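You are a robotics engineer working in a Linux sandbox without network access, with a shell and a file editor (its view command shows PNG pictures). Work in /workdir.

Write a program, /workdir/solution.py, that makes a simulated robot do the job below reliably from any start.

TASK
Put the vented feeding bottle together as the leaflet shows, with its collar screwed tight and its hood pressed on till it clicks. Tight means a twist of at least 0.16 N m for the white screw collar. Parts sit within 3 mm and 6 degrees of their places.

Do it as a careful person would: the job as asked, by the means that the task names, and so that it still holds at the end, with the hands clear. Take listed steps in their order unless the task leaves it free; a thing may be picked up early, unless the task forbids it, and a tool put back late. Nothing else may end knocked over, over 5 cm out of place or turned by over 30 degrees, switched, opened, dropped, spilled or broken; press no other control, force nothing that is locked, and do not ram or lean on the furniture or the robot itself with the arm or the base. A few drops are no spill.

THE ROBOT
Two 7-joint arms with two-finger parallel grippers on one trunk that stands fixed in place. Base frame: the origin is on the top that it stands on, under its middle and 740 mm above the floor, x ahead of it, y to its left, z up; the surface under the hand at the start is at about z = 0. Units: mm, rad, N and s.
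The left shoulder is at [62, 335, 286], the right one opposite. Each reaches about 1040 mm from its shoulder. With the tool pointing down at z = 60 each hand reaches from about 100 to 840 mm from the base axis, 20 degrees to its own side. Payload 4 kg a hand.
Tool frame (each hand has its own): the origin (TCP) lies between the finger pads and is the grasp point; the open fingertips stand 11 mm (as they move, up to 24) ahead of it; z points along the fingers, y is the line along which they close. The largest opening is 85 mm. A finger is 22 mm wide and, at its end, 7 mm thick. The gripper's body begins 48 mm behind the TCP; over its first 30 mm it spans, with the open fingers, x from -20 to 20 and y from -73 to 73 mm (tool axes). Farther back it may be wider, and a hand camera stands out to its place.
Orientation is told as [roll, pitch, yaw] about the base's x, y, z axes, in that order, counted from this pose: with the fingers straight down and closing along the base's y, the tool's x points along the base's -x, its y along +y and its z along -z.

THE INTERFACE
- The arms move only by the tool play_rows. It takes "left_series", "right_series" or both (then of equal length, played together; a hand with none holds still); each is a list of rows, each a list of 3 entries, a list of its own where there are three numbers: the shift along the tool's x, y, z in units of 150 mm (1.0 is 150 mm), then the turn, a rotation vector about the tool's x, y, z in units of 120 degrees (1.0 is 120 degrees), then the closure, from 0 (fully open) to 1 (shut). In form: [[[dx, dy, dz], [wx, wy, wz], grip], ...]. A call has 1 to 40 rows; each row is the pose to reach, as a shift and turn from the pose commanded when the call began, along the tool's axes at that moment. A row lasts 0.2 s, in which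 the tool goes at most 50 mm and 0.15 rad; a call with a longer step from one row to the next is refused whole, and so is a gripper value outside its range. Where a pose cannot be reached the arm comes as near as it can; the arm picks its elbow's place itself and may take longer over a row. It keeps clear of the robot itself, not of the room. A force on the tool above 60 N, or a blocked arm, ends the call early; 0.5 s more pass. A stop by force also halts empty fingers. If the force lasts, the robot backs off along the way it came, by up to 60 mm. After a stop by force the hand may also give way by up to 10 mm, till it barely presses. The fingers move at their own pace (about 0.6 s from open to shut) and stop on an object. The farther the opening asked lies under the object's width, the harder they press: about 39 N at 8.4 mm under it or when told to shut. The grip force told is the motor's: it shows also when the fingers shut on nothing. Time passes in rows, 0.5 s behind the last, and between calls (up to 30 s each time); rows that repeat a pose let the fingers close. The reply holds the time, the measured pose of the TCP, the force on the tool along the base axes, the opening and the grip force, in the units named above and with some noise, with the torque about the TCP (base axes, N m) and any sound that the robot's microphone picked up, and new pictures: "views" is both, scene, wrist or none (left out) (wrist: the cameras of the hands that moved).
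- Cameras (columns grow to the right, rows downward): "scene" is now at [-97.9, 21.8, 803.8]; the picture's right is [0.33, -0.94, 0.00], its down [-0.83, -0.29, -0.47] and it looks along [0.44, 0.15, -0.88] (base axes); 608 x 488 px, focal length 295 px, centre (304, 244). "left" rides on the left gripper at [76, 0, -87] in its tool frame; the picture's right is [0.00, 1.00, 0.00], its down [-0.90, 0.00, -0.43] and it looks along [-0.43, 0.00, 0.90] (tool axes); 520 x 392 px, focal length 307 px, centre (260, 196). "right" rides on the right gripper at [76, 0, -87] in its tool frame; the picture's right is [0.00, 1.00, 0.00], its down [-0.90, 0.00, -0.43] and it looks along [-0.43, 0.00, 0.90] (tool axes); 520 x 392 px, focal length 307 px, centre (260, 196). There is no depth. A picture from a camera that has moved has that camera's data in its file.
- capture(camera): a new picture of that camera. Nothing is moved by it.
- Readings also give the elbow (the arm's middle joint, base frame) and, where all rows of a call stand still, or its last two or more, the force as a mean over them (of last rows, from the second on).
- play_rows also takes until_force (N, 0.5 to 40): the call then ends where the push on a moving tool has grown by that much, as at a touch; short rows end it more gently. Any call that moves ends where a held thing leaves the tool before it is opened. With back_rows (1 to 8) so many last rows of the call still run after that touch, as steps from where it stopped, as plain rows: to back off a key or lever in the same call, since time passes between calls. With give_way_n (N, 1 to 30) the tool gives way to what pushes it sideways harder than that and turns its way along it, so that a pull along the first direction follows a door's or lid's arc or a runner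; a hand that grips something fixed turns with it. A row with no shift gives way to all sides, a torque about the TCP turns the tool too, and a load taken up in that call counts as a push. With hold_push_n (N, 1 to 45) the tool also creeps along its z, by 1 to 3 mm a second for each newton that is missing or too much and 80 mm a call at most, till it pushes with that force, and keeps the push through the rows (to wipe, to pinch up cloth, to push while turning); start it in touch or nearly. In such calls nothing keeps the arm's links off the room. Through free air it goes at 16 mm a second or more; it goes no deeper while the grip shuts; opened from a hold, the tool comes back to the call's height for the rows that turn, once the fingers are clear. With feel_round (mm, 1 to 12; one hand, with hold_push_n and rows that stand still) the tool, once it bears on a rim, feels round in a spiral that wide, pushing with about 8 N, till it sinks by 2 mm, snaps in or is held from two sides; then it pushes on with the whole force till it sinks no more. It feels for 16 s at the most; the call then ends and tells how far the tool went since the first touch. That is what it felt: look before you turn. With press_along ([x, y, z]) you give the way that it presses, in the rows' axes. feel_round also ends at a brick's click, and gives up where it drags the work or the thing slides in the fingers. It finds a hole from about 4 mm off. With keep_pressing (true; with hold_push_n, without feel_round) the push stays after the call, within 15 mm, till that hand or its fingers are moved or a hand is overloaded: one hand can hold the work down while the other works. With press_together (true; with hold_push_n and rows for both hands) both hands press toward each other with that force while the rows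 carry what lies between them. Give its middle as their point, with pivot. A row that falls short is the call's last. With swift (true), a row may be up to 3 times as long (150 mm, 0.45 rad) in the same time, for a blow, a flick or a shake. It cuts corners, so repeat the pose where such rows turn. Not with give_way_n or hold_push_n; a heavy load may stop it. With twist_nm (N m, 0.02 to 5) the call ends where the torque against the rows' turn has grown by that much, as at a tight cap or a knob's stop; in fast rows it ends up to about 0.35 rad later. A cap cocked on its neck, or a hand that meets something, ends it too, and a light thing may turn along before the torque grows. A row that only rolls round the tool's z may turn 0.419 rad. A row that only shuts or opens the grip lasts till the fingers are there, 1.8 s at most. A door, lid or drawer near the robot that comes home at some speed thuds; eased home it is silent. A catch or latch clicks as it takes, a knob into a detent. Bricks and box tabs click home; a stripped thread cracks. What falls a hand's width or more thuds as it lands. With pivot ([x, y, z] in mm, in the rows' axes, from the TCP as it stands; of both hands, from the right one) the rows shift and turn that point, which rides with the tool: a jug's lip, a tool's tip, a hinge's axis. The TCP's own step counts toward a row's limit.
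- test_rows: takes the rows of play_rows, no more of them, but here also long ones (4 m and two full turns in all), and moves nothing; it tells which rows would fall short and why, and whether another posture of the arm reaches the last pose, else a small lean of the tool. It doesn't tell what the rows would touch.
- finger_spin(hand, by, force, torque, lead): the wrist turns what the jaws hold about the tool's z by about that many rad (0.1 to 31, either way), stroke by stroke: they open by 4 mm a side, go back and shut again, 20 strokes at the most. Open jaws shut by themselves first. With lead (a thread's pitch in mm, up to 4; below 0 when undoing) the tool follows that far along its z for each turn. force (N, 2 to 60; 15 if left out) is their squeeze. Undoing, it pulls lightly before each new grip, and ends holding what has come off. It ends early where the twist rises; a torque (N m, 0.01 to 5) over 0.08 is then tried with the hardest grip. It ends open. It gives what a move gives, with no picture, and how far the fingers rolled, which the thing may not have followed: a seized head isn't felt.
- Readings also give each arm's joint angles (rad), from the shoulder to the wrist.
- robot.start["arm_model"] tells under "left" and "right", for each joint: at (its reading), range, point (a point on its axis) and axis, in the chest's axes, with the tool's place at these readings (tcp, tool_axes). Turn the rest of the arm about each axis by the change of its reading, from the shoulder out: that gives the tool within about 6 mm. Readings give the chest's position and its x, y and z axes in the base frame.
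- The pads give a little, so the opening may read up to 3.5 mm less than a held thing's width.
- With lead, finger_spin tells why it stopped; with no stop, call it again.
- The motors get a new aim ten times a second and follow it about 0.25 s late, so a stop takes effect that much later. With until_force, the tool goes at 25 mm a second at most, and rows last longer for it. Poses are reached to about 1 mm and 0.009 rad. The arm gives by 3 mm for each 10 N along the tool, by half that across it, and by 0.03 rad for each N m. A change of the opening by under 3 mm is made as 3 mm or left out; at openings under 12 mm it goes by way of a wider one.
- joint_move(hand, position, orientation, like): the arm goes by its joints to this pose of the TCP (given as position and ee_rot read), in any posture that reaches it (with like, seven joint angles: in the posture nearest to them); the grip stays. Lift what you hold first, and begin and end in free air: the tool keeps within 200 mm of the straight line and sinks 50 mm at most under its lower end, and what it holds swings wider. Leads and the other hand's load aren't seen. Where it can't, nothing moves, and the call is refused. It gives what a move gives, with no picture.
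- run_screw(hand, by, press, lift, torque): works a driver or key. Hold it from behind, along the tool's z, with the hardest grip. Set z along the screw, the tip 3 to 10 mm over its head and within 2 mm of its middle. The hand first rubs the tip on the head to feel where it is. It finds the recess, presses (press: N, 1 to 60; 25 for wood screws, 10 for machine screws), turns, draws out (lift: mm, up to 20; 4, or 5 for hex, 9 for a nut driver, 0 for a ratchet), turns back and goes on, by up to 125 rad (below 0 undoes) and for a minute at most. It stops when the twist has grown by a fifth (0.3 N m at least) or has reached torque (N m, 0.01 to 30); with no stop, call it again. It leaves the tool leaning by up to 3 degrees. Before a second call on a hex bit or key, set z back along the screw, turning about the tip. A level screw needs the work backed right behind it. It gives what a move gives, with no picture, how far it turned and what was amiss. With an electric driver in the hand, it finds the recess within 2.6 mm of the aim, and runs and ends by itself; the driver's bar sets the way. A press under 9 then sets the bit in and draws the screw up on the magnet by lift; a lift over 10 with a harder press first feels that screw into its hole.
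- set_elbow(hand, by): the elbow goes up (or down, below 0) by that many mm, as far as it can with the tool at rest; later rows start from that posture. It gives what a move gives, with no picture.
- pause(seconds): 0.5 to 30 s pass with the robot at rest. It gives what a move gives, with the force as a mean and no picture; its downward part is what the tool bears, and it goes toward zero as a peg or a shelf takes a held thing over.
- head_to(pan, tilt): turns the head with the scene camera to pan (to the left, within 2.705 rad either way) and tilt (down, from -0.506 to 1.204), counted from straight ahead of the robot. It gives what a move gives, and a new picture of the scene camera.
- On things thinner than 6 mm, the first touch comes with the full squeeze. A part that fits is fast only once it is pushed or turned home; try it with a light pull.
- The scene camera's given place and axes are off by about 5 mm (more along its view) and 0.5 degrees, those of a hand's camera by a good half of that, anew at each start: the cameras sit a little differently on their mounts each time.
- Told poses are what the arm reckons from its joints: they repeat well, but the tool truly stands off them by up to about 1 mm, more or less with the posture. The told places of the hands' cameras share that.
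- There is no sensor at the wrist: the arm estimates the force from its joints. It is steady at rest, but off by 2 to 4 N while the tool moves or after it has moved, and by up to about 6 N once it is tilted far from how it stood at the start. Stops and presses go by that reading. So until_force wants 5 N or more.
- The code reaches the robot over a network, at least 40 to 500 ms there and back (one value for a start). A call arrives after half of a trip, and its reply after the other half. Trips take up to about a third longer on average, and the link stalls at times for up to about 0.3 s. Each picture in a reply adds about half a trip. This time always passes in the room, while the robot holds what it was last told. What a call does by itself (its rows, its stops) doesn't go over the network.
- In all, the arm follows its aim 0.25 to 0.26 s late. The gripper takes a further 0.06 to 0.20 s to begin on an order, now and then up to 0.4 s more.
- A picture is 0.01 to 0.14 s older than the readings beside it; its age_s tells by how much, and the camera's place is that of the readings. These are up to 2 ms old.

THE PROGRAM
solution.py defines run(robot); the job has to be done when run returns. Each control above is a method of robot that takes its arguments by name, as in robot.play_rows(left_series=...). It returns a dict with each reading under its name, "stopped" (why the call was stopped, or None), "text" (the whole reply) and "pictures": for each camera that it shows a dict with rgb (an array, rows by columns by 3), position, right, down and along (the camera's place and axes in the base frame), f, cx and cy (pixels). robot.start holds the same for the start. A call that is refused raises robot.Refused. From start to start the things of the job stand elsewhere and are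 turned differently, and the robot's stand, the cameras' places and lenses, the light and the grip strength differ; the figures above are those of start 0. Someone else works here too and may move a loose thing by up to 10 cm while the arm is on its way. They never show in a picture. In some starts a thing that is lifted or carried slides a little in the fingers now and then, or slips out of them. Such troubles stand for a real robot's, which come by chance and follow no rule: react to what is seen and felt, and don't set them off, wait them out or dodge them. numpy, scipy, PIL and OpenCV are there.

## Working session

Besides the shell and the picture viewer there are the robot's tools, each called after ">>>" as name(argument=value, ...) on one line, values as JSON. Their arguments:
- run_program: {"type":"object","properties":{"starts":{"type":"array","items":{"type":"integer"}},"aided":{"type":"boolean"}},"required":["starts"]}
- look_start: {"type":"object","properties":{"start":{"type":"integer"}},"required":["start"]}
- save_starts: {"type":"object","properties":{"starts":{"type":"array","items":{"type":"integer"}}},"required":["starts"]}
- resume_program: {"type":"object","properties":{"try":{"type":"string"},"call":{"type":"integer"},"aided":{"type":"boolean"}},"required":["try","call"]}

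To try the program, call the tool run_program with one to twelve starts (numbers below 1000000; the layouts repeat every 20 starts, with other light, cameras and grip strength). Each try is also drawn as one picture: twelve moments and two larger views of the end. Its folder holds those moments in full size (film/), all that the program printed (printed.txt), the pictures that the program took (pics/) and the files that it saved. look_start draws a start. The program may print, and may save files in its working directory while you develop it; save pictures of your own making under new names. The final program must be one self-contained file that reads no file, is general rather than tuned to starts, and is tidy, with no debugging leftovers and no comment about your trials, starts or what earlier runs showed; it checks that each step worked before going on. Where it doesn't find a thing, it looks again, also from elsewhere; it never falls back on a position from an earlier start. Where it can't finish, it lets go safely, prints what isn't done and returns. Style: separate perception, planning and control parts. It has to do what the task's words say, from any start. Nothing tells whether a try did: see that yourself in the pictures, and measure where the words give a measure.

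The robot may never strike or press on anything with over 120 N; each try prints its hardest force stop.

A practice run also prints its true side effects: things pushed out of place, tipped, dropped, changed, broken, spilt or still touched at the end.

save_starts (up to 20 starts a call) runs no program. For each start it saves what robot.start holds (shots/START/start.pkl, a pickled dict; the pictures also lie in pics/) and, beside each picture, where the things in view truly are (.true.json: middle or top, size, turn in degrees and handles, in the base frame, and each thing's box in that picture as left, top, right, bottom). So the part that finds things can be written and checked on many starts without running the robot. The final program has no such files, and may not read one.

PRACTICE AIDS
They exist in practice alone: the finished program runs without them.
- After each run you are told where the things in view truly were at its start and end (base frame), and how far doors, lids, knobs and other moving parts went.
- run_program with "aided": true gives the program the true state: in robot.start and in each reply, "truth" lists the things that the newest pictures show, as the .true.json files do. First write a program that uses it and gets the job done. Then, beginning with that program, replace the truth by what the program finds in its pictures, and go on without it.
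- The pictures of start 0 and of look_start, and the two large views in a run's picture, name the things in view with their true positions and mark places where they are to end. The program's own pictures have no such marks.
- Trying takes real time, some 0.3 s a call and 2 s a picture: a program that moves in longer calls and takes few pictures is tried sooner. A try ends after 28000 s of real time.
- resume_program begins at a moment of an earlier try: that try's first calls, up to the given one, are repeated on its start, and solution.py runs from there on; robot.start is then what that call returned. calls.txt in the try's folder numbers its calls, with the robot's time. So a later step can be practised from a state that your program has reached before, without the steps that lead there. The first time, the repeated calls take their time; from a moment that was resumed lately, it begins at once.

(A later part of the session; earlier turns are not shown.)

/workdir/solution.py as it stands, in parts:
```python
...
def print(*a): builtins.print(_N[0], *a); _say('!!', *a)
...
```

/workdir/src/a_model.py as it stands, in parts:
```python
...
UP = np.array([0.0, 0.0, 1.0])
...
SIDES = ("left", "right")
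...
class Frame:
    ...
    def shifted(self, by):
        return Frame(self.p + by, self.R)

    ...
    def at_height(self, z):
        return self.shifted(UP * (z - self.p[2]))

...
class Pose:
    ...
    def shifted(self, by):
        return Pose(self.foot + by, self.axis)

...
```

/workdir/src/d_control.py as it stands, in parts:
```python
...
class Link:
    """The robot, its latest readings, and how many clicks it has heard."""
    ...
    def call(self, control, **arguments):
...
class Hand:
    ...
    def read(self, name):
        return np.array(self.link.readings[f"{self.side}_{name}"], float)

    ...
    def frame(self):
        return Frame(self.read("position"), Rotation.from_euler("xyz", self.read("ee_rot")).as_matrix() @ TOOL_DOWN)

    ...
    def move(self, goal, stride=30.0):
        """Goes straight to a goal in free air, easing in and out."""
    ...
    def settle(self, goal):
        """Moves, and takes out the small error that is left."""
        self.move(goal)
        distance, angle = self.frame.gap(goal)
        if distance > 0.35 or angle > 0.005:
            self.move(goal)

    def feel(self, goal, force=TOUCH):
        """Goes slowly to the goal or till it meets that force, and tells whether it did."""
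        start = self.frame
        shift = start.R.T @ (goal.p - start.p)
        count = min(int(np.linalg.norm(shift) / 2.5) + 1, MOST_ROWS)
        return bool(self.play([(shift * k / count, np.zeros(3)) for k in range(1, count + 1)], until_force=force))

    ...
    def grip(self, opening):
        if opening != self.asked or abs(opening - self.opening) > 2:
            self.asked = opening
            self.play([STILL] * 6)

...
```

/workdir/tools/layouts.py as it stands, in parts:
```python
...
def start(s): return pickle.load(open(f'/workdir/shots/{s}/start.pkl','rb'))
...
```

>>> run_program(starts=[40,41,42,43,44,45,46,47,48,49,51,52], aided=true)

```text
start 40: the program ran to its end; ended at 473 s after 211 calls; force stops 0; side effects: none; picture: runs/049_start40/film.png
truly, at the start (base frame, mm): wide-neck feeding bottle middle [239.0, 134.0, 63.0], turned -76.0 degrees; blue vent tube middle [266.0, 330.0, 65.0], turned -88.0 degrees; green vent plug middle [254.0, 260.0, 13.0], turned -88.0 degrees; yellow latex teat middle [282.0, -1.0, 25.0], turned -122.0 degrees; white screw collar middle [274.0, -76.0, 21.0], turned -122.0 degrees; blue teat hood middle [210.0, -116.0, 25.0], turned -122.0 degrees; feeding bottle leaflet middle [561.0, 110.0, 133.0], turned -73.0 degrees; teat parts tray middle [259.0, -66.0, 7.0], turned -122.0 degrees; vent parts tray middle [257.0, 295.0, 32.0], turned -88.0 degrees
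truly, at the end (base frame, mm): wide-neck feeding bottle middle [235.0, 135.0, 63.0], turned -79.0 degrees; yellow latex teat middle [234.0, 135.0, 156.0], turned -121.0 degrees; white screw collar middle [235.0, 135.0, 131.0], turned -124.0 degrees; blue teat hood middle [235.0, 135.0, 163.0], turned -122.0 degrees; vent parts tray middle [257.0, 295.0, 32.0], turned -88.0 degrees; teat parts tray middle [259.0, -66.0, 7.0], turned -122.0 degrees; feeding bottle leaflet middle [561.0, 110.0, 133.0], turned -73.0 degrees
210 The bottle is put together: the collar is tight and the hood has clicked.

start 41: the program ran to its end; ended at 522 s after 210 calls; force stops 0; side effects: none; picture: runs/049_start41/film.png
truly, at the start (base frame, mm): wide-neck feeding bottle middle [360.0, -84.0, 63.0], turned 148.0 degrees; blue vent tube middle [525.0, -191.0, 65.0], turned 135.0 degrees; green vent plug middle [485.0, -131.0, 13.0], turned 135.0 degrees; yellow latex teat middle [303.0, 11.0, 25.0], turned 138.0 degrees; white screw collar middle [231.0, 32.0, 21.0], turned 138.0 degrees; blue teat hood middle [203.0, 102.0, 25.0], turned 138.0 degrees; feeding bottle leaflet middle [205.0, -190.0, 133.0], turned 135.0 degrees; teat parts tray middle [243.0, 45.0, 7.0], turned 138.0 degrees; vent parts tray middle [507.0, -159.0, 32.0], turned 135.0 degrees
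truly, at the end (base frame, mm): wide-neck feeding bottle middle [361.0, -83.0, 63.0], turned 148.0 degrees; blue vent tube middle [362.0, -83.0, 73.0], turned 135.0 degrees; yellow latex teat middle [362.0, -83.0, 156.0], turned 133.0 degrees; white screw collar middle [361.0, -83.0, 131.0], turned 141.0 degrees; blue teat hood middle [361.0, -83.0, 163.0], turned 138.0 degrees; feeding bottle leaflet middle [205.0, -190.0, 133.0], turned 135.0 degrees; vent parts tray middle [507.0, -159.0, 32.0], turned 135.0 degrees; teat parts tray middle [243.0, 45.0, 7.0], turned 138.0 degrees
209 The bottle is put together: the collar is tight and the hood has clicked.

start 42: the program ran to its end; ended at 574 s after 229 calls; force stops 0; side effects: none; picture: runs/049_start42/film.png
truly, at the start (base frame, mm): wide-neck feeding bottle middle [216.0, -18.0, 63.0], turned -55.0 degrees; blue vent tube middle [222.0, 169.0, 65.0], turned -81.0 degrees; green vent plug middle [218.0, 98.0, 13.0], turned -81.0 degrees; yellow latex teat middle [194.0, -155.0, 25.0], turned -77.0 degrees; white screw collar middle [241.0, -214.0, 21.0], turned -77.0 degrees; blue teat hood middle [225.0, -288.0, 25.0], turned -77.0 degrees; feeding bottle leaflet middle [480.0, 20.0, 133.0], turned -104.0 degrees; teat parts tray middle [224.0, -218.0, 7.0], turned -77.0 degrees
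truly, at the end (base frame, mm): wide-neck feeding bottle middle [217.0, -18.0, 63.0], turned -56.0 degrees; yellow latex teat middle [218.0, -17.0, 156.0], turned -76.0 degrees; white screw collar middle [217.0, -18.0, 131.0], turned -75.0 degrees; blue teat hood middle [217.0, -18.0, 163.0], turned -77.0 degrees; feeding bottle leaflet middle [480.0, 20.0, 133.0], turned -104.0 degrees; vent parts tray middle [217.0, 133.0, 32.0], turned -81.0 degrees; teat parts tray middle [224.0, -218.0, 7.0], turned -77.0 degrees
59 Another attempt is needed: the vent plug is not where it was.
228 The bottle is put together: the collar is tight and the hood has clicked.

start 43: the program ran to its end; ended at 552 s after 219 calls; force stops 0; side effects: none; picture: runs/049_start43/film.png
truly, at the start (base frame, mm): wide-neck feeding bottle middle [223.0, 4.0, 63.0], turned -103.0 degrees; blue vent tube middle [240.0, 183.0, 65.0], turned -93.0 degrees; green vent plug middle [221.0, 114.0, 13.0], turned -93.0 degrees; yellow latex teat middle [208.0, -106.0, 25.0], turned -104.0 degrees; white screw collar middle [225.0, -180.0, 21.0], turned -104.0 degrees; blue teat hood middle [177.0, -239.0, 25.0], turned -104.0 degrees; feeding bottle leaflet middle [505.0, -2.0, 133.0], turned -87.0 degrees; vent parts tray middle [228.0, 149.0, 32.0], turned -93.0 degrees; teat parts tray middle [207.0, -176.0, 7.0], turned -104.0 degrees
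truly, at the end (base frame, mm): wide-neck feeding bottle middle [222.0, 5.0, 63.0], turned -102.0 degrees; blue vent tube middle [221.0, 5.0, 73.0], turned -101.0 degrees; yellow latex teat middle [221.0, 5.0, 156.0], turned 10.0 degrees; white screw collar middle [222.0, 5.0, 131.0], turned -106.0 degrees; blue teat hood middle [222.0, 5.0, 163.0], turned -99.0 degrees; vent parts tray middle [228.0, 149.0, 32.0], turned -93.0 degrees; feeding bottle leaflet middle [505.0, -2.0, 133.0], turned -87.0 degrees; teat parts tray middle [207.0, -176.0, 7.0], turned -104.0 degrees
218 The bottle is put together: the collar is tight and the hood has clicked.

start 44: the program ran to its end; ended at 472 s after 214 calls; force stops 0; side effects: none; picture: runs/049_start44/film.png
truly, at the start (base frame, mm): wide-neck feeding bottle middle [225.0, 123.0, 63.0], turned -121.0 degrees; blue vent tube middle [246.0, 331.0, 65.0], turned -69.0 degrees; green vent plug middle [258.0, 260.0, 13.0], turned -69.0 degrees; yellow latex teat middle [258.0, 17.0, 25.0], turned -98.0 degrees; white screw collar middle [282.0, -55.0, 21.0], turned -98.0 degrees; blue teat hood middle [240.0, -118.0, 25.0], turned -98.0 degrees; feeding bottle leaflet middle [534.0, 17.0, 133.0], turned -88.0 degrees; teat parts tray middle [264.0, -53.0, 7.0], turned -98.0 degrees; vent parts tray middle [250.0, 295.0, 32.0], turned -69.0 degrees
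truly, at the end (base frame, mm): wide-neck feeding bottle middle [225.0, 123.0, 63.0], turned -121.0 degrees; yellow latex teat middle [224.0, 123.0, 156.0], turned -98.0 degrees; white screw collar middle [225.0, 123.0, 131.0], turned -98.0 degrees; blue teat hood middle [225.0, 123.0, 163.0], turned -98.0 degrees; vent parts tray middle [250.0, 295.0, 32.0], turned -69.0 degrees; teat parts tray middle [264.0, -52.0, 7.0], turned -98.0 degrees; feeding bottle leaflet middle [534.0, 17.0, 133.0], turned -88.0 degrees
213 The bottle is put together: the collar is tight and the hood has clicked.

start 45: the program ran to its end; ended at 549 s after 229 calls; force stops 0; side effects: none; picture: runs/049_start45/film.png
truly, at the start (base frame, mm): wide-neck feeding bottle middle [130.0, 130.0, 63.0], turned -78.0 degrees; blue vent tube middle [201.0, 337.0, 65.0], turned -89.0 degrees; green vent plug middle [187.0, 266.0, 13.0], turned -89.0 degrees; yellow latex teat middle [189.0, -4.0, 25.0], turned -65.0 degrees; white screw collar middle [248.0, -52.0, 21.0], turned -65.0 degrees; blue teat hood middle [246.0, -128.0, 25.0], turned -65.0 degrees; feeding bottle leaflet middle [508.0, 105.0, 133.0], turned -93.0 degrees; teat parts tray middle [231.0, -60.0, 7.0], turned -65.0 degrees
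truly, at the end (base frame, mm): wide-neck feeding bottle middle [130.0, 127.0, 63.0], turned -76.0 degrees; yellow latex teat middle [131.0, 127.0, 155.0], turned -90.0 degrees; white screw collar middle [130.0, 127.0, 130.0], turned -169.0 degrees; blue teat hood middle [130.0, 127.0, 162.0], turned -72.0 degrees; vent parts tray middle [191.0, 302.0, 32.0], turned -89.0 degrees; teat parts tray middle [231.0, -60.0, 7.0], turned -65.0 degrees
145 Another attempt is needed: the bottle has been moved.
228 The bottle is put together: the collar is tight and the hood has clicked.

start 46: the program ran to its end; ended at 517 s after 243 calls; force stops 0; side effects: none; picture: runs/049_start46/film.png
truly, at the start (base frame, mm): wide-neck feeding bottle middle [234.0, 103.0, 63.0], turned -82.0 degrees; blue vent tube middle [228.0, 280.0, 65.0], turned -87.0 degrees; green vent plug middle [216.0, 210.0, 13.0], turned -87.0 degrees; yellow latex teat middle [240.0, 1.0, 25.0], turned -93.0 degrees; white screw collar middle [269.0, -68.0, 21.0], turned -93.0 degrees; blue teat hood middle [232.0, -134.0, 25.0], turned -93.0 degrees; feeding bottle leaflet middle [508.0, 165.0, 133.0], turned -75.0 degrees; teat parts tray middle [251.0, -67.0, 7.0], turned -93.0 degrees; vent parts tray middle [220.0, 245.0, 32.0], turned -87.0 degrees
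truly, at the end (base frame, mm): wide-neck feeding bottle middle [233.0, 102.0, 63.0], turned -82.0 degrees; yellow latex teat middle [233.0, 102.0, 156.0], turned -93.0 degrees; white screw collar middle [233.0, 102.0, 131.0], turned -93.0 degrees; blue teat hood middle [233.0, 102.0, 163.0], turned -93.0 degrees; vent parts tray middle [220.0, 245.0, 32.0], turned -87.0 degrees; feeding bottle leaflet middle [508.0, 165.0, 133.0], turned -75.0 degrees; teat parts tray middle [251.0, -67.0, 7.0], turned -93.0 degrees
98 Another attempt is needed: the teat is not where it was.
242 The bottle is put together: the collar is tight and the hood has clicked.

start 47: the program ran to its end; ended at 467 s after 225 calls; force stops 0; side effects: none; picture: runs/049_start47/film.png
truly, at the start (base frame, mm): wide-neck feeding bottle middle [441.0, -47.0, 63.0], turned -15.0 degrees; blue vent tube middle [260.0, -53.0, 65.0], turned -1.0 degrees; green vent plug middle [329.0, -69.0, 13.0], turned -1.0 degrees; yellow latex teat middle [538.0, -118.0, 25.0], turned -3.0 degrees; white screw collar middle [608.0, -89.0, 21.0], turned -3.0 degrees; blue teat hood middle [674.0, -125.0, 25.0], turned -3.0 degrees; feeding bottle leaflet middle [532.0, 171.0, 133.0], turned -14.0 degrees; vent parts tray middle [295.0, -63.0, 32.0], turned -1.0 degrees; teat parts tray middle [607.0, -107.0, 7.0], turned -3.0 degrees
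truly, at the end (base frame, mm): wide-neck feeding bottle middle [442.0, -43.0, 63.0], turned -19.0 degrees; yellow latex teat middle [443.0, -42.0, 156.0], turned -7.0 degrees; white screw collar middle [442.0, -43.0, 131.0], turned -2.0 degrees; blue teat hood middle [442.0, -43.0, 163.0], turned -2.0 degrees; feeding bottle leaflet middle [532.0, 171.0, 133.0], turned -14.0 degrees; vent parts tray middle [295.0, -63.0, 32.0], turned -1.0 degrees; teat parts tray middle [607.0, -108.0, 7.0], turned -3.0 degrees
62 Another attempt is needed: the vent plug is not where it was.
224 The bottle is put together: the collar is tight and the hood has clicked.

start 48: the program ran to its end; ended at 498 s after 214 calls; force stops 0; side effects: none; picture: runs/049_start48/film.png
truly, at the start (base frame, mm): wide-neck feeding bottle middle [227.0, 65.0, 63.0], turned -84.0 degrees; blue vent tube middle [276.0, 252.0, 65.0], turned -98.0 degrees; green vent plug middle [252.0, 184.0, 13.0], turned -98.0 degrees; yellow latex teat middle [232.0, -45.0, 25.0], turned -104.0 degrees; white screw collar middle [247.0, -119.0, 21.0], turned -104.0 degrees; blue teat hood middle [199.0, -176.0, 25.0], turned -104.0 degrees; feeding bottle leaflet middle [504.0, 76.0, 133.0], turned -84.0 degrees; teat parts tray middle [230.0, -114.0, 7.0], turned -104.0 degrees; vent parts tray middle [261.0, 218.0, 32.0], turned -98.0 degrees
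truly, at the end (base frame, mm): wide-neck feeding bottle middle [226.0, 65.0, 63.0], turned -84.0 degrees; yellow latex teat middle [226.0, 65.0, 156.0], turned 39.0 degrees; white screw collar middle [226.0, 65.0, 131.0], turned -104.0 degrees; blue teat hood middle [226.0, 65.0, 163.0], turned -105.0 degrees; feeding bottle leaflet middle [504.0, 76.0, 133.0], turned -84.0 degrees; vent parts tray middle [261.0, 218.0, 32.0], turned -98.0 degrees; teat parts tray middle [230.0, -114.0, 7.0], turned -104.0 degrees
213 The bottle is put together: the collar is tight and the hood has clicked.

start 49: the program ran to its end; ended at 458 s after 210 calls; force stops 0; side effects: none; picture: runs/049_start49/film.png
truly, at the start (base frame, mm): wide-neck feeding bottle middle [252.0, 127.0, 63.0], turned -84.0 degrees; blue vent tube middle [262.0, 301.0, 65.0], turned -93.0 degrees; green vent plug middle [243.0, 232.0, 13.0], turned -93.0 degrees; yellow latex teat middle [272.0, 5.0, 25.0], turned -96.0 degrees; white screw collar middle [297.0, -66.0, 21.0], turned -96.0 degrees; blue teat hood middle [257.0, -130.0, 25.0], turned -96.0 degrees; teat parts tray middle [279.0, -64.0, 7.0], turned -96.0 degrees; feeding bottle leaflet middle [503.0, 193.0, 133.0], turned -99.0 degrees; vent parts tray middle [250.0, 267.0, 32.0], turned -93.0 degrees
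truly, at the end (base frame, mm): wide-neck feeding bottle middle [251.0, 127.0, 63.0], turned -84.0 degrees; yellow latex teat middle [251.0, 127.0, 156.0], turned -128.0 degrees; white screw collar middle [251.0, 127.0, 131.0], turned -95.0 degrees; blue teat hood middle [251.0, 127.0, 163.0], turned -96.0 degrees; feeding bottle leaflet middle [503.0, 193.0, 133.0], turned -99.0 degrees; vent parts tray middle [250.0, 267.0, 32.0], turned -93.0 degrees; teat parts tray middle [279.0, -64.0, 7.0], turned -96.0 degrees
209 The bottle is put together: the collar is tight and the hood has clicked.

start 51: the program ran to its end; ended at 528 s after 232 calls; force stops 0; side effects: none; picture: runs/049_start51/film.png
truly, at the start (base frame, mm): wide-neck feeding bottle middle [220.0, 60.0, 63.0], turned -90.0 degrees; blue vent tube middle [295.0, 239.0, 65.0], turned -104.0 degrees; green vent plug middle [263.0, 175.0, 13.0], turned -104.0 degrees; yellow latex teat middle [252.0, -42.0, 25.0], turned -80.0 degrees; white screw collar middle [297.0, -103.0, 21.0], turned -80.0 degrees; blue teat hood middle [276.0, -176.0, 25.0], turned -80.0 degrees; feeding bottle leaflet middle [510.0, -3.0, 133.0], turned -95.0 degrees; teat parts tray middle [279.0, -106.0, 7.0], turned -80.0 degrees; vent parts tray middle [276.0, 208.0, 32.0], turned -104.0 degrees
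truly, at the end (base frame, mm): wide-neck feeding bottle middle [220.0, 62.0, 63.0], turned -92.0 degrees; yellow latex teat middle [220.0, 61.0, 156.0], turned -83.0 degrees; white screw collar middle [220.0, 62.0, 131.0], turned -82.0 degrees; blue teat hood middle [220.0, 62.0, 163.0], turned -80.0 degrees; vent parts tray middle [276.0, 208.0, 32.0], turned -104.0 degrees; teat parts tray middle [279.0, -106.0, 7.0], turned -80.0 degrees; feeding bottle leaflet middle [510.0, -3.0, 133.0], turned -95.0 degrees
124 Another attempt is needed: the screw collar is not where it was.
231 The bottle is put together: the collar is tight and the hood has clicked.

start 52: the program ran to its end; ended at 493 s after 222 calls; force stops 0; side effects: none; picture: runs/049_start52/film.png
truly, at the start (base frame, mm): wide-neck feeding bottle middle [231.0, 40.0, 63.0], turned -79.0 degrees; blue vent tube middle [283.0, 263.0, 65.0], turned -103.0 degrees; green vent plug middle [253.0, 198.0, 13.0], turned -103.0 degrees; yellow latex teat middle [167.0, -56.0, 25.0], turned -92.0 degrees; white screw collar middle [197.0, -125.0, 21.0], turned -92.0 degrees; blue teat hood middle [162.0, -192.0, 25.0], turned -92.0 degrees; feeding bottle leaflet middle [505.0, -7.0, 133.0], turned -83.0 degrees; vent parts tray middle [265.0, 231.0, 32.0], turned -103.0 degrees; teat parts tray middle [179.0, -124.0, 7.0], turned -92.0 degrees
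truly, at the end (base frame, mm): wide-neck feeding bottle middle [230.0, 39.0, 63.0], turned -78.0 degrees; blue vent tube middle [230.0, 39.0, 73.0], turned -102.0 degrees; yellow latex teat middle [230.0, 39.0, 156.0], turned -150.0 degrees; white screw collar middle [230.0, 39.0, 131.0], turned -90.0 degrees; blue teat hood middle [230.0, 39.0, 163.0], turned -92.0 degrees; feeding bottle leaflet middle [505.0, -7.0, 133.0], turned -83.0 degrees; teat parts tray middle [179.0, -124.0, 7.0], turned -92.0 degrees; vent parts tray middle [265.0, 231.0, 32.0], turned -103.0 degrees
221 The bottle is put together: the collar is tight and the hood has clicked.
```

```bash
cd /workdir; for r in runs/049_*; do echo $r; grep -A8 "take_up teat" $r/trace.txt | grep -v "locate\|measure" | cut -c1-150; done
```

```text
runs/049_start40
 94 take_up teat 0.81/0.7 8.5 24.5 [ 0.1  0.1 49. ] [-0.5 -0.   1.1]
 97 follow teat True 0.86/0.7 [ 0.2  0.2 -0.8  1.6] [-0.   0.2  0.2  0. ] err [-0.2  0.1  0.5] tilt 0.2/0 8.8 20.7
100 follow teat True 0.82/0.7 [ 0.6 -0.3 -1.   0.6] [ 0.6 -0.3 -0.7 -0. ] err [-0.2 -0.2 -0.1] tilt 0.1/0 8.8 21.3
103   feel 6.0 True z 199.0 seat [0.7 0.5 9.5]
105   released (array([ 0.7, -0.1, -0.5]), 0)
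106   feel 6.0 True z 160.2 goal [ 0.  -0.2  4.9]
110 inspect teat 0.91/1.0 [ 0.1 -0.2 -0.4] err [-0.4 -0.   0.1] tilt 0.4/0
runs/049_start41
 92 take_up teat 0.88/0.7 8.4 25.5 [ 0.4 -0.5 48.4] [-1.7 -0.   2.5]
 95 follow teat True 0.87/0.7 [-0.1  0.1  2.9 -0.1] [-0.1  0.1  2.8  0. ] err [-0.6 -0.3 -1.5] tilt 0.3/0 8.1 26.4
 98 follow teat True 0.92/0.7 [-0.2 -0.1  0.8 -1. ] [ 0.  -0.1 -0.1  0. ] err [-1.2  0.1 -1.3] tilt 0.2/0 8.1 25.8
101   feel 6.0 True z 199.9 seat [0.4 0.7 8.2]
103   released (array([ 0.9,  0.2, -0.5]), 0)
104   feel 6.0 True z 160.2 goal [-0.1 -0.1  4.9]
108 inspect teat 0.90/1.0 [ 0.4  0.  -0.4] err [-0.4 -0.3  0.1] tilt 0.4/0
runs/049_start42
116 take_up teat 0.86/0.7 8.8 18.7 [-0.4  0.  48.4] [-0.7 -0.   2. ]
119 follow teat True 0.89/0.7 [0.2 0.2 0.4 0.7] [ 0.1  0.2  0.9 -0. ] err [0.  0.4 0.1] tilt 0.1/0 8.8 19.1
122 follow teat True 0.88/0.7 [ 0.  -0.1  0.5  0.1] [ 0.  -0.1  0.5 -0. ] err [-0.2 -0.3  0.2] tilt 0.1/0 8.8 19.4
125   feel 6.0 True z 198.6 seat [ 0.  -0.2  9.7]
127   released (array([-0.7, -0.8, -0.5]), 0)
128   feel 6.0 True z 160.4 goal [-0.2 -0.3  5.1]
132 inspect teat 0.89/1.0 [-0.7  0.  -1.2] err [ 0.1 -0.2 -0.7] tilt 0.5/0
runs/049_start43
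100 take_up teat 0.83/0.7 8.4 18.0 [ 0.5 -0.4 48.4] [-0.6 -0.   1.8]
103 follow teat True 0.81/0.7 [-0.5 -0.1  0.4  0.1] [-0.6 -0.1  0.6  0. ] err [-0.4 -0.9  0.5] tilt 0.1/0 8.4 19.0
106 follow teat True 0.82/0.7 [-0.3 -0.1  0.4 -0.2] [-0.3 -0.1  0.3  0. ] err [ 0.  -0.3  0.3] tilt 0.1/0 8.4 19.2
109   feel 6.0 True z 198.2 seat [-0.3 -0.4  9.3]
111   released (array([-1.8, -0.3,  1.5]), 8)
112   feel 6.0 True z 162.7 goal [-0.2 -0.2  7.4]
116 inspect teat 0.84/1.0 [0.1 0.1 2. ] err [-0.2 -0.5  0.5] tilt 0.7/1
runs/049_start44
 93 take_up teat 0.81/0.8 8.7 18.3 [ 6.1 -0.4 49.1] [-0.6 -0.   1.3]
 96 follow teat True 0.83/0.8 [-0.5  0.   0.8  0.1] [-0.5  0.   0.9  0. ] err [-0.1  0.5  0.2] tilt 0.3/0 8.7 18.3
 99 follow teat True 0.85/0.8 [-0.3 -0.1  0.9  0.1] [-0.3 -0.1  1.  -0. ] err [-0.7  1.   0.7] tilt 0.1/0 8.7 18.4
102   feel 6.0 True z 199.6 seat [0.6 0.2 9.8]
104   released (array([ 1.7, -0.6, -0.5]), 0)
105   feel 6.0 True z 161.5 goal [0.1 0.3 5.7]
109 inspect teat 0.88/1.0 [ 0.4  0.5 -1.1] err [-1.2  1.  -0.6] tilt 0.3/0
runs/049_start45
 95 take_up teat 0.65/0.8 8.4 28.0 [ 6.4  0.2 49. ] [-1.3  0.   2.5]
 98 follow teat True 0.75/0.8 [ 0.3  0.1  0.8 -0.6] [0.3 0.1 0.5 0. ] err [-0.3  0.3  0.2] tilt 0.2/0 8.4 20.9
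101 follow teat True 0.78/0.8 [ 0.3 -0.4  0.6 -0.6] [ 0.1 -0.4  1.  -0. ] err [-0.5  0.6 -0.1] tilt 0.2/0 8.4 20.9
104   feel 6.0 True z 200.2 seat [-0.3  0.5 10.4]
106   released (array([ 0.5, -0.7, -0.5]), 1)
107   feel 6.0 True z 162.0 goal [0.3 0.1 6.2]
111 inspect teat 0.82/1.0 [-0.1  0.  -0.9] err [-0.6  0.6 -0.4] tilt 0.4/1
runs/049_start46
121 take_up teat 0.78/0.7 8.0 34.4 [-0.2 -0.5 48.9] [-2.5 -0.   2.5]
124 follow teat True 0.76/0.7 [-0.9  0.   4.4 -0.4] [-0.8  0.   4.  -0. ] err [ 0.6  0.2 -5. ] tilt 0.3/0 8.0 34.7
127 follow teat True 0.74/0.7 [-0.5 -0.2  1.5 -1.5] [-0.5 -0.1  1.1 -0. ] err [ 0.8  1.  -5. ] tilt 0.1/0 8.0 34.6
130   feel 6.0 True z 198.1 seat [ 0.1 -0.2  4.7]
132   released (array([ 0.9, -0.9, -0.5]), 0)
133   feel 6.0 True z 159.7 goal [-0.5  0.4  4.4]
137 inspect teat 0.85/1.0 [ 0.4 -0.3 -1.7] err [-0.4  0.4 -1.3] tilt 0.9/0
runs/049_start47
109 take_up teat 0.79/0.7 8.9 24.7 [ 0.1  0.8 48. ] [-0.   0.   0.2]
112 follow teat True 0.85/0.7 [0.1 0.5 0.4 0.9] [-0.1  0.5  1.1 -0. ] err [-1.7 -0.9  0.5] tilt 0.0/0 8.9 24.1
115 follow teat True 0.84/0.7 [ 0.2 -0.4  0.3  1.2] [ 0.1 -0.4  1.  -0. ] err [-0.8 -1.3  0.7] tilt 0.0/0 8.9 24.8
118   feel 6.0 True z 198.4 seat [ 0.5 -0.5  9.9]
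120   released (array([ 1.1,  0.8, -0.5]), 0)
121   feel 6.0 True z 160.6 goal [0.6 0.7 5.3]
125 inspect teat 0.89/1.0 [-0.   0.6 -0.2] err [-0.9  0.1  0.3] tilt 1.3/0
runs/049_start48
100 take_up teat 0.79/0.7 8.8 24.3 [ 0.5 -0.7 48.5] [-0.5 -0.   1.5]
103 follow teat True 0.82/0.7 [0.1 0.3 0.1 1.1] [-0.1  0.3  1.   0. ] err [1.  0.1 0. ] tilt 0.0/0 8.8 23.7
106 follow teat True 0.84/0.7 [0.  0.2 0.4 0.5] [-0.   0.2  0.7  0. ] err [1.  0.2 0.9] tilt 0.0/0 8.8 23.7
109   feel 6.0 True z 198.5 seat [ 0.9 -0.3  9.5]
111   released (array([0.4, 2.9, 2.5]), 8)
112   feel 6.0 True z 162.5 goal [-0.1 -0.5  7.2]
116 inspect teat 0.84/1.0 [0.  0.6 1.4] err [ 1.7 -0.3 -0.1] tilt 0.4/1
runs/049_start49
 92 take_up teat 0.87/0.7 8.5 25.8 [-0.7 -0.4 49.3] [-1.9 -0.   2.5]
 95 follow teat True 0.84/0.7 [-0.2 -0.2  2.3 -0.2] [-0.3 -0.2  2.3 -0. ] err [ 0.  -0.7  0.1] tilt 0.2/0 8.5 25.7
 98 follow teat True 0.85/0.7 [ 0.4 -0.4  2.  -0.4] [ 0.3 -0.4  1.9 -0. ] err [-0.6 -1.2 -1. ] tilt 0.2/0 8.5 25.7
101   feel 6.0 True z 199.6 seat [ 0.4 -0.1  7.9]
103   released (array([-0.9,  0.3, -0.5]), 1)
104   feel 6.0 True z 161.0 goal [-0.4  0.5  5.8]
108 inspect teat 0.90/1.0 [-0.2 -0.1 -0.4] err [ 0.8 -1.   0.1] tilt 1.3/1
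runs/049_start51
102 take_up teat 0.80/0.7 8.8 24.9 [-0.1  0.1 48.8] [-0.3 -0.   1.1]
105 follow teat True 0.84/0.7 [-0.1 -0.4  0.6 -0. ] [-0.  -0.4  0.6 -0. ] err [ 0.5 -0.4  0.9] tilt 0.0/0 8.8 25.4
108 follow teat True 0.82/0.7 [ 0.6  0.2  0.5 -0.5] [ 0.7  0.2  0.2 -0. ] err [0.2 0.2 0.7] tilt 0.0/0 8.8 25.7
111   feel 6.0 True z 199.0 seat [-0.7 -0.5  9.7]
113   released (array([-0.8,  1.7, -0.5]), 1)
114   feel 6.0 True z 161.0 goal [ 0.4 -0.3  5.7]
118 inspect teat 0.88/1.0 [0.2 0.8 0.3] err [ 1.1 -0.8  0.8] tilt 0.3/1
runs/049_start52
103 take_up teat 0.76/0.8 8.9 17.7 [ 6.6 -0.6 48.4] [-0.2 -0.   0.8]
106 follow teat True 0.79/0.8 [-0.7 -0.1  0.8  1.7] [-0.5 -0.   1.1  0. ] err [0.1 1.  0.3] tilt 0.0/0 8.9 17.7
109 follow teat True 0.81/0.8 [-0.1  0.   1.   0.6] [-0.1  0.   1.2  0. ] err [-0.5  0.4 -0. ] tilt 0.0/0 8.9 18.0
112   feel 6.0 True z 198.9 seat [0.5 0.1 9.7]
114   released (array([-1.2, -2.1,  2.5]), 10)
115   feel 6.0 True z 163.1 goal [-0.2 -0.2  7.3]
119 inspect teat 0.87/1.0 [ 0.3 -0.6  1.3] err [-0.   0.2 -0.3] tilt 5.2/5
```

```bash
cd /workdir && sed -n 104,113p runs/049_start43/calls.txt; cat > tmp/exp_rel.py <<'EOF'

def run(robot):
    np.set_printoptions(precision=0, suppress=True)
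    link = Link(robot)
    class A: side=min(SIDES, key=lambda s: robot.start[s+"_gripper_width"])
    h = Hand(link, A)
    def look():
        T = link.call("capture", camera=A.side)["truth"]
        return [([t for t in T if k in t["name"]] or [None])[0] for k in ("latex", "plug")]
    f0 = h.frame; t, plug = look(); c0 = np.array(plug["centre"]); print(t["centre"], c0, f0.p)
    rng = np.random.default_rng(2)
    h.asked = 4
    for rep in range(18):
        mode = rep % 3
        t, _ = look(); turned = t.get("turn", t.get("turned"))
        g = h.frame.shifted((c0 - t["centre"]) * [1, 1, 0] + [*rng.normal(0, .6, 2), 0])
        h.settle(g)
        h.feel(g.at_height(185)); z = h.frame.p[2]
        if mode: h.move(h.frame.shifted(UP * (0, 2.0, 3.5)[mode]))
        h.grip(39)
        t1, p1 = look()
        print(mode, '%.1f' % z, np.array(t1["centre"]) - c0, t1["tilt"], turned, t1.get("turn", t1.get("turned")), end=' | ')
        if t1["tilt"] > 15: print("lost"); return
        h.feel(g.at_height(152))
        g = h.frame.shifted((np.array(t1["centre"]) - h.frame.p) * [1, 1, 0]).at_height(187.5)
        h.move(h.frame.at_height(187.5)); t2, _ = look()
        h.settle(g.shifted((np.array(t2["centre"]) - t1["centre"]) * [1, 1, 0] + (f0.p - c0) * [1, 1, 0]))
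        h.grip(4); t3, _ = look()
        h.move(h.frame.at_height(215)); t4, p4 = look()
        print(np.array(t2["centre"]) - c0, t2["tilt"], 'regrip', h.opening, np.array(t3["centre"]) - c0, t3["tilt"], np.array(t4["centre"]) - c0, t4["tilt"], p4 and np.array(p4["centre"]) - c0)
        if t4["tilt"] > 15 or t4["centre"][2] < 170: print("lost"); return
EOF
cat src/a_model.py src/b_see.py src/c_plan.py src/d_control.py tmp/exp_rel.py > solution.py
```

```text
104 251.7 s play_rows
105 252.9 s play_rows
106 253.3 s capture
107 254.9 s play_rows
108 256.2 s play_rows
109 259.2 s play_rows
110 261.7 s play_rows
111 262.1 s capture
112 266.7 s play_rows
113 269.0 s play_rows
```

>>> resume_program(try="049_start43", call=108, aided=true)

```text
start 43: the program ran to its end; ended at 674 s after 276 calls; force stops 0; side effects: feeder teat is still touched; picture: runs/050_start43/film.png
truly, at the start (base frame, mm): wide-neck feeding bottle middle [223.0, 4.0, 63.0], turned -103.0 degrees; blue vent tube middle [240.0, 183.0, 65.0], turned -93.0 degrees; green vent plug middle [221.0, 114.0, 13.0], turned -93.0 degrees; yellow latex teat middle [208.0, -106.0, 25.0], turned -104.0 degrees; white screw collar middle [225.0, -180.0, 21.0], turned -104.0 degrees; blue teat hood middle [177.0, -239.0, 25.0], turned -104.0 degrees; feeding bottle leaflet middle [505.0, -2.0, 133.0], turned -87.0 degrees; vent parts tray middle [228.0, 149.0, 32.0], turned -93.0 degrees; teat parts tray middle [207.0, -176.0, 7.0], turned -104.0 degrees
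truly, at the end (base frame, mm): wide-neck feeding bottle middle [223.0, 4.0, 63.0], turned -104.0 degrees; blue vent tube middle [223.0, 4.0, 73.0], turned -92.0 degrees; green vent plug middle [223.0, 4.0, 163.0], turned -88.0 degrees; yellow latex teat middle [224.0, 4.0, 184.0], turned -96.0 degrees; white screw collar middle [225.0, -180.0, 21.0], turned -104.0 degrees; blue teat hood middle [177.0, -238.0, 25.0], turned -104.0 degrees; vent parts tray middle [228.0, 149.0, 32.0], turned -93.0 degrees; teat parts tray middle [207.0, -176.0, 7.0], turned -104.0 degrees; feeding bottle leaflet middle [505.0, -2.0, 133.0], turned -87.0 degrees
[223.0, 3.0, 186.0] [223.   4. 136.] [222.   3. 219.]
0 198.4 [ 2.  1. 23.] 9 None None | [ 0.  0. 22.] 1 regrip 11.9 [ 0. -1. 22.] 1 [-1.  0. 48.] 1 [-1.  0. 26.]
1 194.3 [ 1.  0. 22.] 1 None None | [ 1.  0. 22.] 1 regrip 11.9 [ 0.  0. 22.] 1 [ 0.  0. 48.] 1 [ 0.  1. 26.]
2 188.1 [ 1.  0. 22.] 1 None None | [ 0.  1. 22.] 1 regrip 11.9 [ 0.  0. 22.] 1 [ 0.  0. 48.] 1 [ 0.  0. 26.]
0 193.3 [ 0.  0. 22.] 1 None None | [ 0.  0. 22.] 1 regrip 11.6 [ 0.  0. 22.] 1 [-1.  1. 47.] 1 [-1.  1. 26.]
1 188.1 [ 1.  0. 22.] 1 None None | [ 1.  0. 22.] 1 regrip 11.6 [ 1. -1. 22.] 1 [ 1.  0. 48.] 1 [ 1.  0. 27.]
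2 188.3 [-1.  0. 22.] 1 None None | [-1.  0. 22.] 1 regrip 11.6 [-1. -1. 22.] 1 [-2. -1. 47.] 2 [-2.  0. 26.]
0 188.3 [ 0.  0. 22.] 2 None None | [ 0.  0. 22.] 2 regrip 11.6 [ 0.  0. 22.] 2 [ 0.  0. 48.] 2 [ 0.  1. 26.]
1 187.9 [-1.  0. 22.] 2 None None | [-1.  0. 22.] 2 regrip 11.6 [-1. -1. 22.] 2 [-1. -1. 47.] 2 [-1.  0. 26.]
2 188.3 [ 0. -1. 22.] 2 None None | [ 0. -1. 22.] 2 regrip 11.6 [-1. -1. 22.] 2 [-1. -1. 48.] 2 [-1.  0. 27.]
0 188.1 [ 0. -1. 21.] 2 None None | [ 0. -1. 21.] 2 regrip 11.6 [ 0. -1. 22.] 2 [-1. -1. 48.] 2 [-1. -1. 27.]
1 188.3 [ 0. -1. 21.] 2 None None | [ 0. -1. 21.] 2 regrip 11.6 [ 0. -1. 21.] 2 [ 0. -1. 48.] 2 [ 0.  0. 26.]
2 188.0 [ 0.  0. 21.] 2 None None | [ 0.  0. 21.] 2 regrip 11.6 [-1.  0. 21.] 2 [-1. -1. 48.] 2 [-1.  0. 27.]
0 188.0 [ 0.  0. 21.] 2 None None | [ 0.  0. 21.] 2 regrip 11.6 [ 0.  0. 21.] 2 [ 0.  0. 49.] 2 [ 0.  1. 28.]
1 188.1 [ 0. -1. 21.] 2 None None | [ 0. -1. 21.] 2 regrip 11.6 [ 0. -1. 21.] 2 [-1. -1. 49.] 2 [-1.  0. 27.]
2 187.9 [ 0. -1. 21.] 2 None None | [ 0. -1. 21.] 2 regrip 11.6 [ 0.  0. 21.] 2 [ 0.  0. 49.] 2 [ 0.  0. 27.]
0 187.9 [ 0. -1. 21.] 2 None None | [ 0. -1. 21.] 2 regrip 11.6 [-1. -1. 21.] 2 [-1. -2. 48.] 2 [-1. -1. 27.]
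1 187.9 [ 0.  0. 21.] 2 None None | [ 0.  0. 21.] 2 regrip 11.6 [ 0.  0. 21.] 2 [ 0.  0. 48.] 2 [ 0.  0. 26.]
2 187.9 [ 1.  0. 21.] 2 None None | [ 1.  0. 21.] 2 regrip 11.6 [ 0. -1. 21.] 2 [ 1.  0. 48.] 3 [ 0.  0. 27.]
```

```bash
cd /workdir && cat > tmp/exp_rel.py <<'EOF'

def run(robot):
    np.set_printoptions(precision=0, suppress=True)
    link = Link(robot)
    class A: side=min(SIDES, key=lambda s: robot.start[s+"_gripper_width"])
    h = Hand(link, A)
    def look():
        T = link.call("capture", camera=A.side)["truth"]
        return [([t for t in T if k in t["name"]] or [None])[0] for k in ("latex", "plug")]
    f0 = h.frame; t, plug = look(); c0 = np.array([*plug["centre"][:2], 156]); print(t["centre"] - c0, t["tilt"], f0.p, h.read("wrist_force"))
    h.asked = 4
    h.move(h.frame.shifted(UP * 2.5))
    t, _ = look(); print(t["centre"] - c0, t["tilt"], h.frame.p, h.read("wrist_force"))
    h.grip(39)
    t, _ = look(); print(t["centre"] - c0, t["tilt"])
EOF
cat src/a_model.py src/b_see.py src/c_plan.py src/d_control.py tmp/exp_rel.py > solution.py
```

```text
(no output)
```

>>> resume_program(try="049_start43", call=109, aided=true)

```text
start 43: the program ran to its end; ended at 265 s after 5 calls; force stops 0; side effects: none; picture: runs/051_start43/film.png
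truly, at the start (base frame, mm): wide-neck feeding bottle middle [223.0, 4.0, 63.0], turned -103.0 degrees; blue vent tube middle [240.0, 183.0, 65.0], turned -93.0 degrees; green vent plug middle [221.0, 114.0, 13.0], turned -93.0 degrees; yellow latex teat middle [208.0, -106.0, 25.0], turned -104.0 degrees; white screw collar middle [225.0, -180.0, 21.0], turned -104.0 degrees; blue teat hood middle [177.0, -239.0, 25.0], turned -104.0 degrees; feeding bottle leaflet middle [505.0, -2.0, 133.0], turned -87.0 degrees; vent parts tray middle [228.0, 149.0, 32.0], turned -93.0 degrees; teat parts tray middle [207.0, -176.0, 7.0], turned -104.0 degrees
truly, at the end (base frame, mm): wide-neck feeding bottle middle [223.0, 4.0, 63.0], turned -103.0 degrees; blue vent tube middle [222.0, 4.0, 73.0], turned -93.0 degrees; green vent plug middle [222.0, 4.0, 136.0], turned -93.0 degrees; yellow latex teat middle [222.0, 4.0, 156.0], turned -102.0 degrees; white screw collar middle [225.0, -180.0, 21.0], turned -104.0 degrees; blue teat hood middle [177.0, -238.0, 25.0], turned -104.0 degrees; vent parts tray middle [228.0, 149.0, 32.0], turned -93.0 degrees; teat parts tray middle [207.0, -176.0, 7.0], turned -104.0 degrees; feeding bottle leaflet middle [505.0, -2.0, 133.0], turned -87.0 degrees
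[-1.  0. 10.] 0 [222.   3. 198.] [ 1. -0.  1.]
[-1.  0. 12.] 0 [222.   3. 201.] [ 2. -0. -1.]
[-1.  0.  0.] 1
```

>>> resume_program(try="049_start48", call=109, aided=true)

```text
start 48: the program ran to its end; ended at 241 s after 5 calls; force stops 0; side effects: none; picture: runs/052_start48/film.png
truly, at the start (base frame, mm): wide-neck feeding bottle middle [227.0, 65.0, 63.0], turned -84.0 degrees; blue vent tube middle [276.0, 252.0, 65.0], turned -98.0 degrees; green vent plug middle [252.0, 184.0, 13.0], turned -98.0 degrees; yellow latex teat middle [232.0, -45.0, 25.0], turned -104.0 degrees; white screw collar middle [247.0, -119.0, 21.0], turned -104.0 degrees; blue teat hood middle [199.0, -176.0, 25.0], turned -104.0 degrees; feeding bottle leaflet middle [504.0, 76.0, 133.0], turned -84.0 degrees; teat parts tray middle [230.0, -114.0, 7.0], turned -104.0 degrees; vent parts tray middle [261.0, 218.0, 32.0], turned -98.0 degrees
truly, at the end (base frame, mm): wide-neck feeding bottle middle [227.0, 65.0, 63.0], turned -84.0 degrees; blue vent tube middle [226.0, 65.0, 73.0], turned -98.0 degrees; green vent plug middle [226.0, 64.0, 136.0], turned -98.0 degrees; yellow latex teat middle [227.0, 65.0, 157.0], turned -103.0 degrees; white screw collar middle [247.0, -119.0, 21.0], turned -104.0 degrees; blue teat hood middle [199.0, -176.0, 25.0], turned -104.0 degrees; vent parts tray middle [261.0, 218.0, 32.0], turned -98.0 degrees; teat parts tray middle [230.0, -114.0, 7.0], turned -104.0 degrees; feeding bottle leaflet middle [504.0, 76.0, 133.0], turned -84.0 degrees
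[ 2.  0. 10.] 0 [228.  64. 198.] [-1.  2.  2.]
[ 2.  0. 12.] 0 [228.  64. 200.] [ 1.  1. -0.]
[1. 1. 1.] 3
```

>>> resume_program(try="049_start52", call=112, aided=true)

```text
start 52: the program ran to its end; ended at 241 s after 5 calls; force stops 0; side effects: none; picture: runs/053_start52/film.png
truly, at the start (base frame, mm): wide-neck feeding bottle middle [231.0, 40.0, 63.0], turned -79.0 degrees; blue vent tube middle [283.0, 263.0, 65.0], turned -103.0 degrees; green vent plug middle [253.0, 198.0, 13.0], turned -103.0 degrees; yellow latex teat middle [167.0, -56.0, 25.0], turned -92.0 degrees; white screw collar middle [197.0, -125.0, 21.0], turned -92.0 degrees; blue teat hood middle [162.0, -192.0, 25.0], turned -92.0 degrees; feeding bottle leaflet middle [505.0, -7.0, 133.0], turned -83.0 degrees; vent parts tray middle [265.0, 231.0, 32.0], turned -103.0 degrees; teat parts tray middle [179.0, -124.0, 7.0], turned -92.0 degrees
truly, at the end (base frame, mm): wide-neck feeding bottle middle [231.0, 40.0, 63.0], turned -79.0 degrees; blue vent tube middle [231.0, 39.0, 73.0], turned -102.0 degrees; green vent plug middle [231.0, 39.0, 136.0], turned -103.0 degrees; yellow latex teat middle [228.0, 37.0, 160.0], turned -91.0 degrees; white screw collar middle [197.0, -125.0, 21.0], turned -92.0 degrees; blue teat hood middle [162.0, -192.0, 25.0], turned -92.0 degrees; teat parts tray middle [179.0, -124.0, 7.0], turned -92.0 degrees; vent parts tray middle [265.0, 231.0, 32.0], turned -103.0 degrees; feeding bottle leaflet middle [505.0, -7.0, 133.0], turned -83.0 degrees
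[-1.  0. 10.] 0 [232.  36. 199.] [-2. -0. -0.]
[-1.  0. 12.] 0 [231.  36. 201.] [-2.  1. -1.]
[-3. -2.  4.] 11
```

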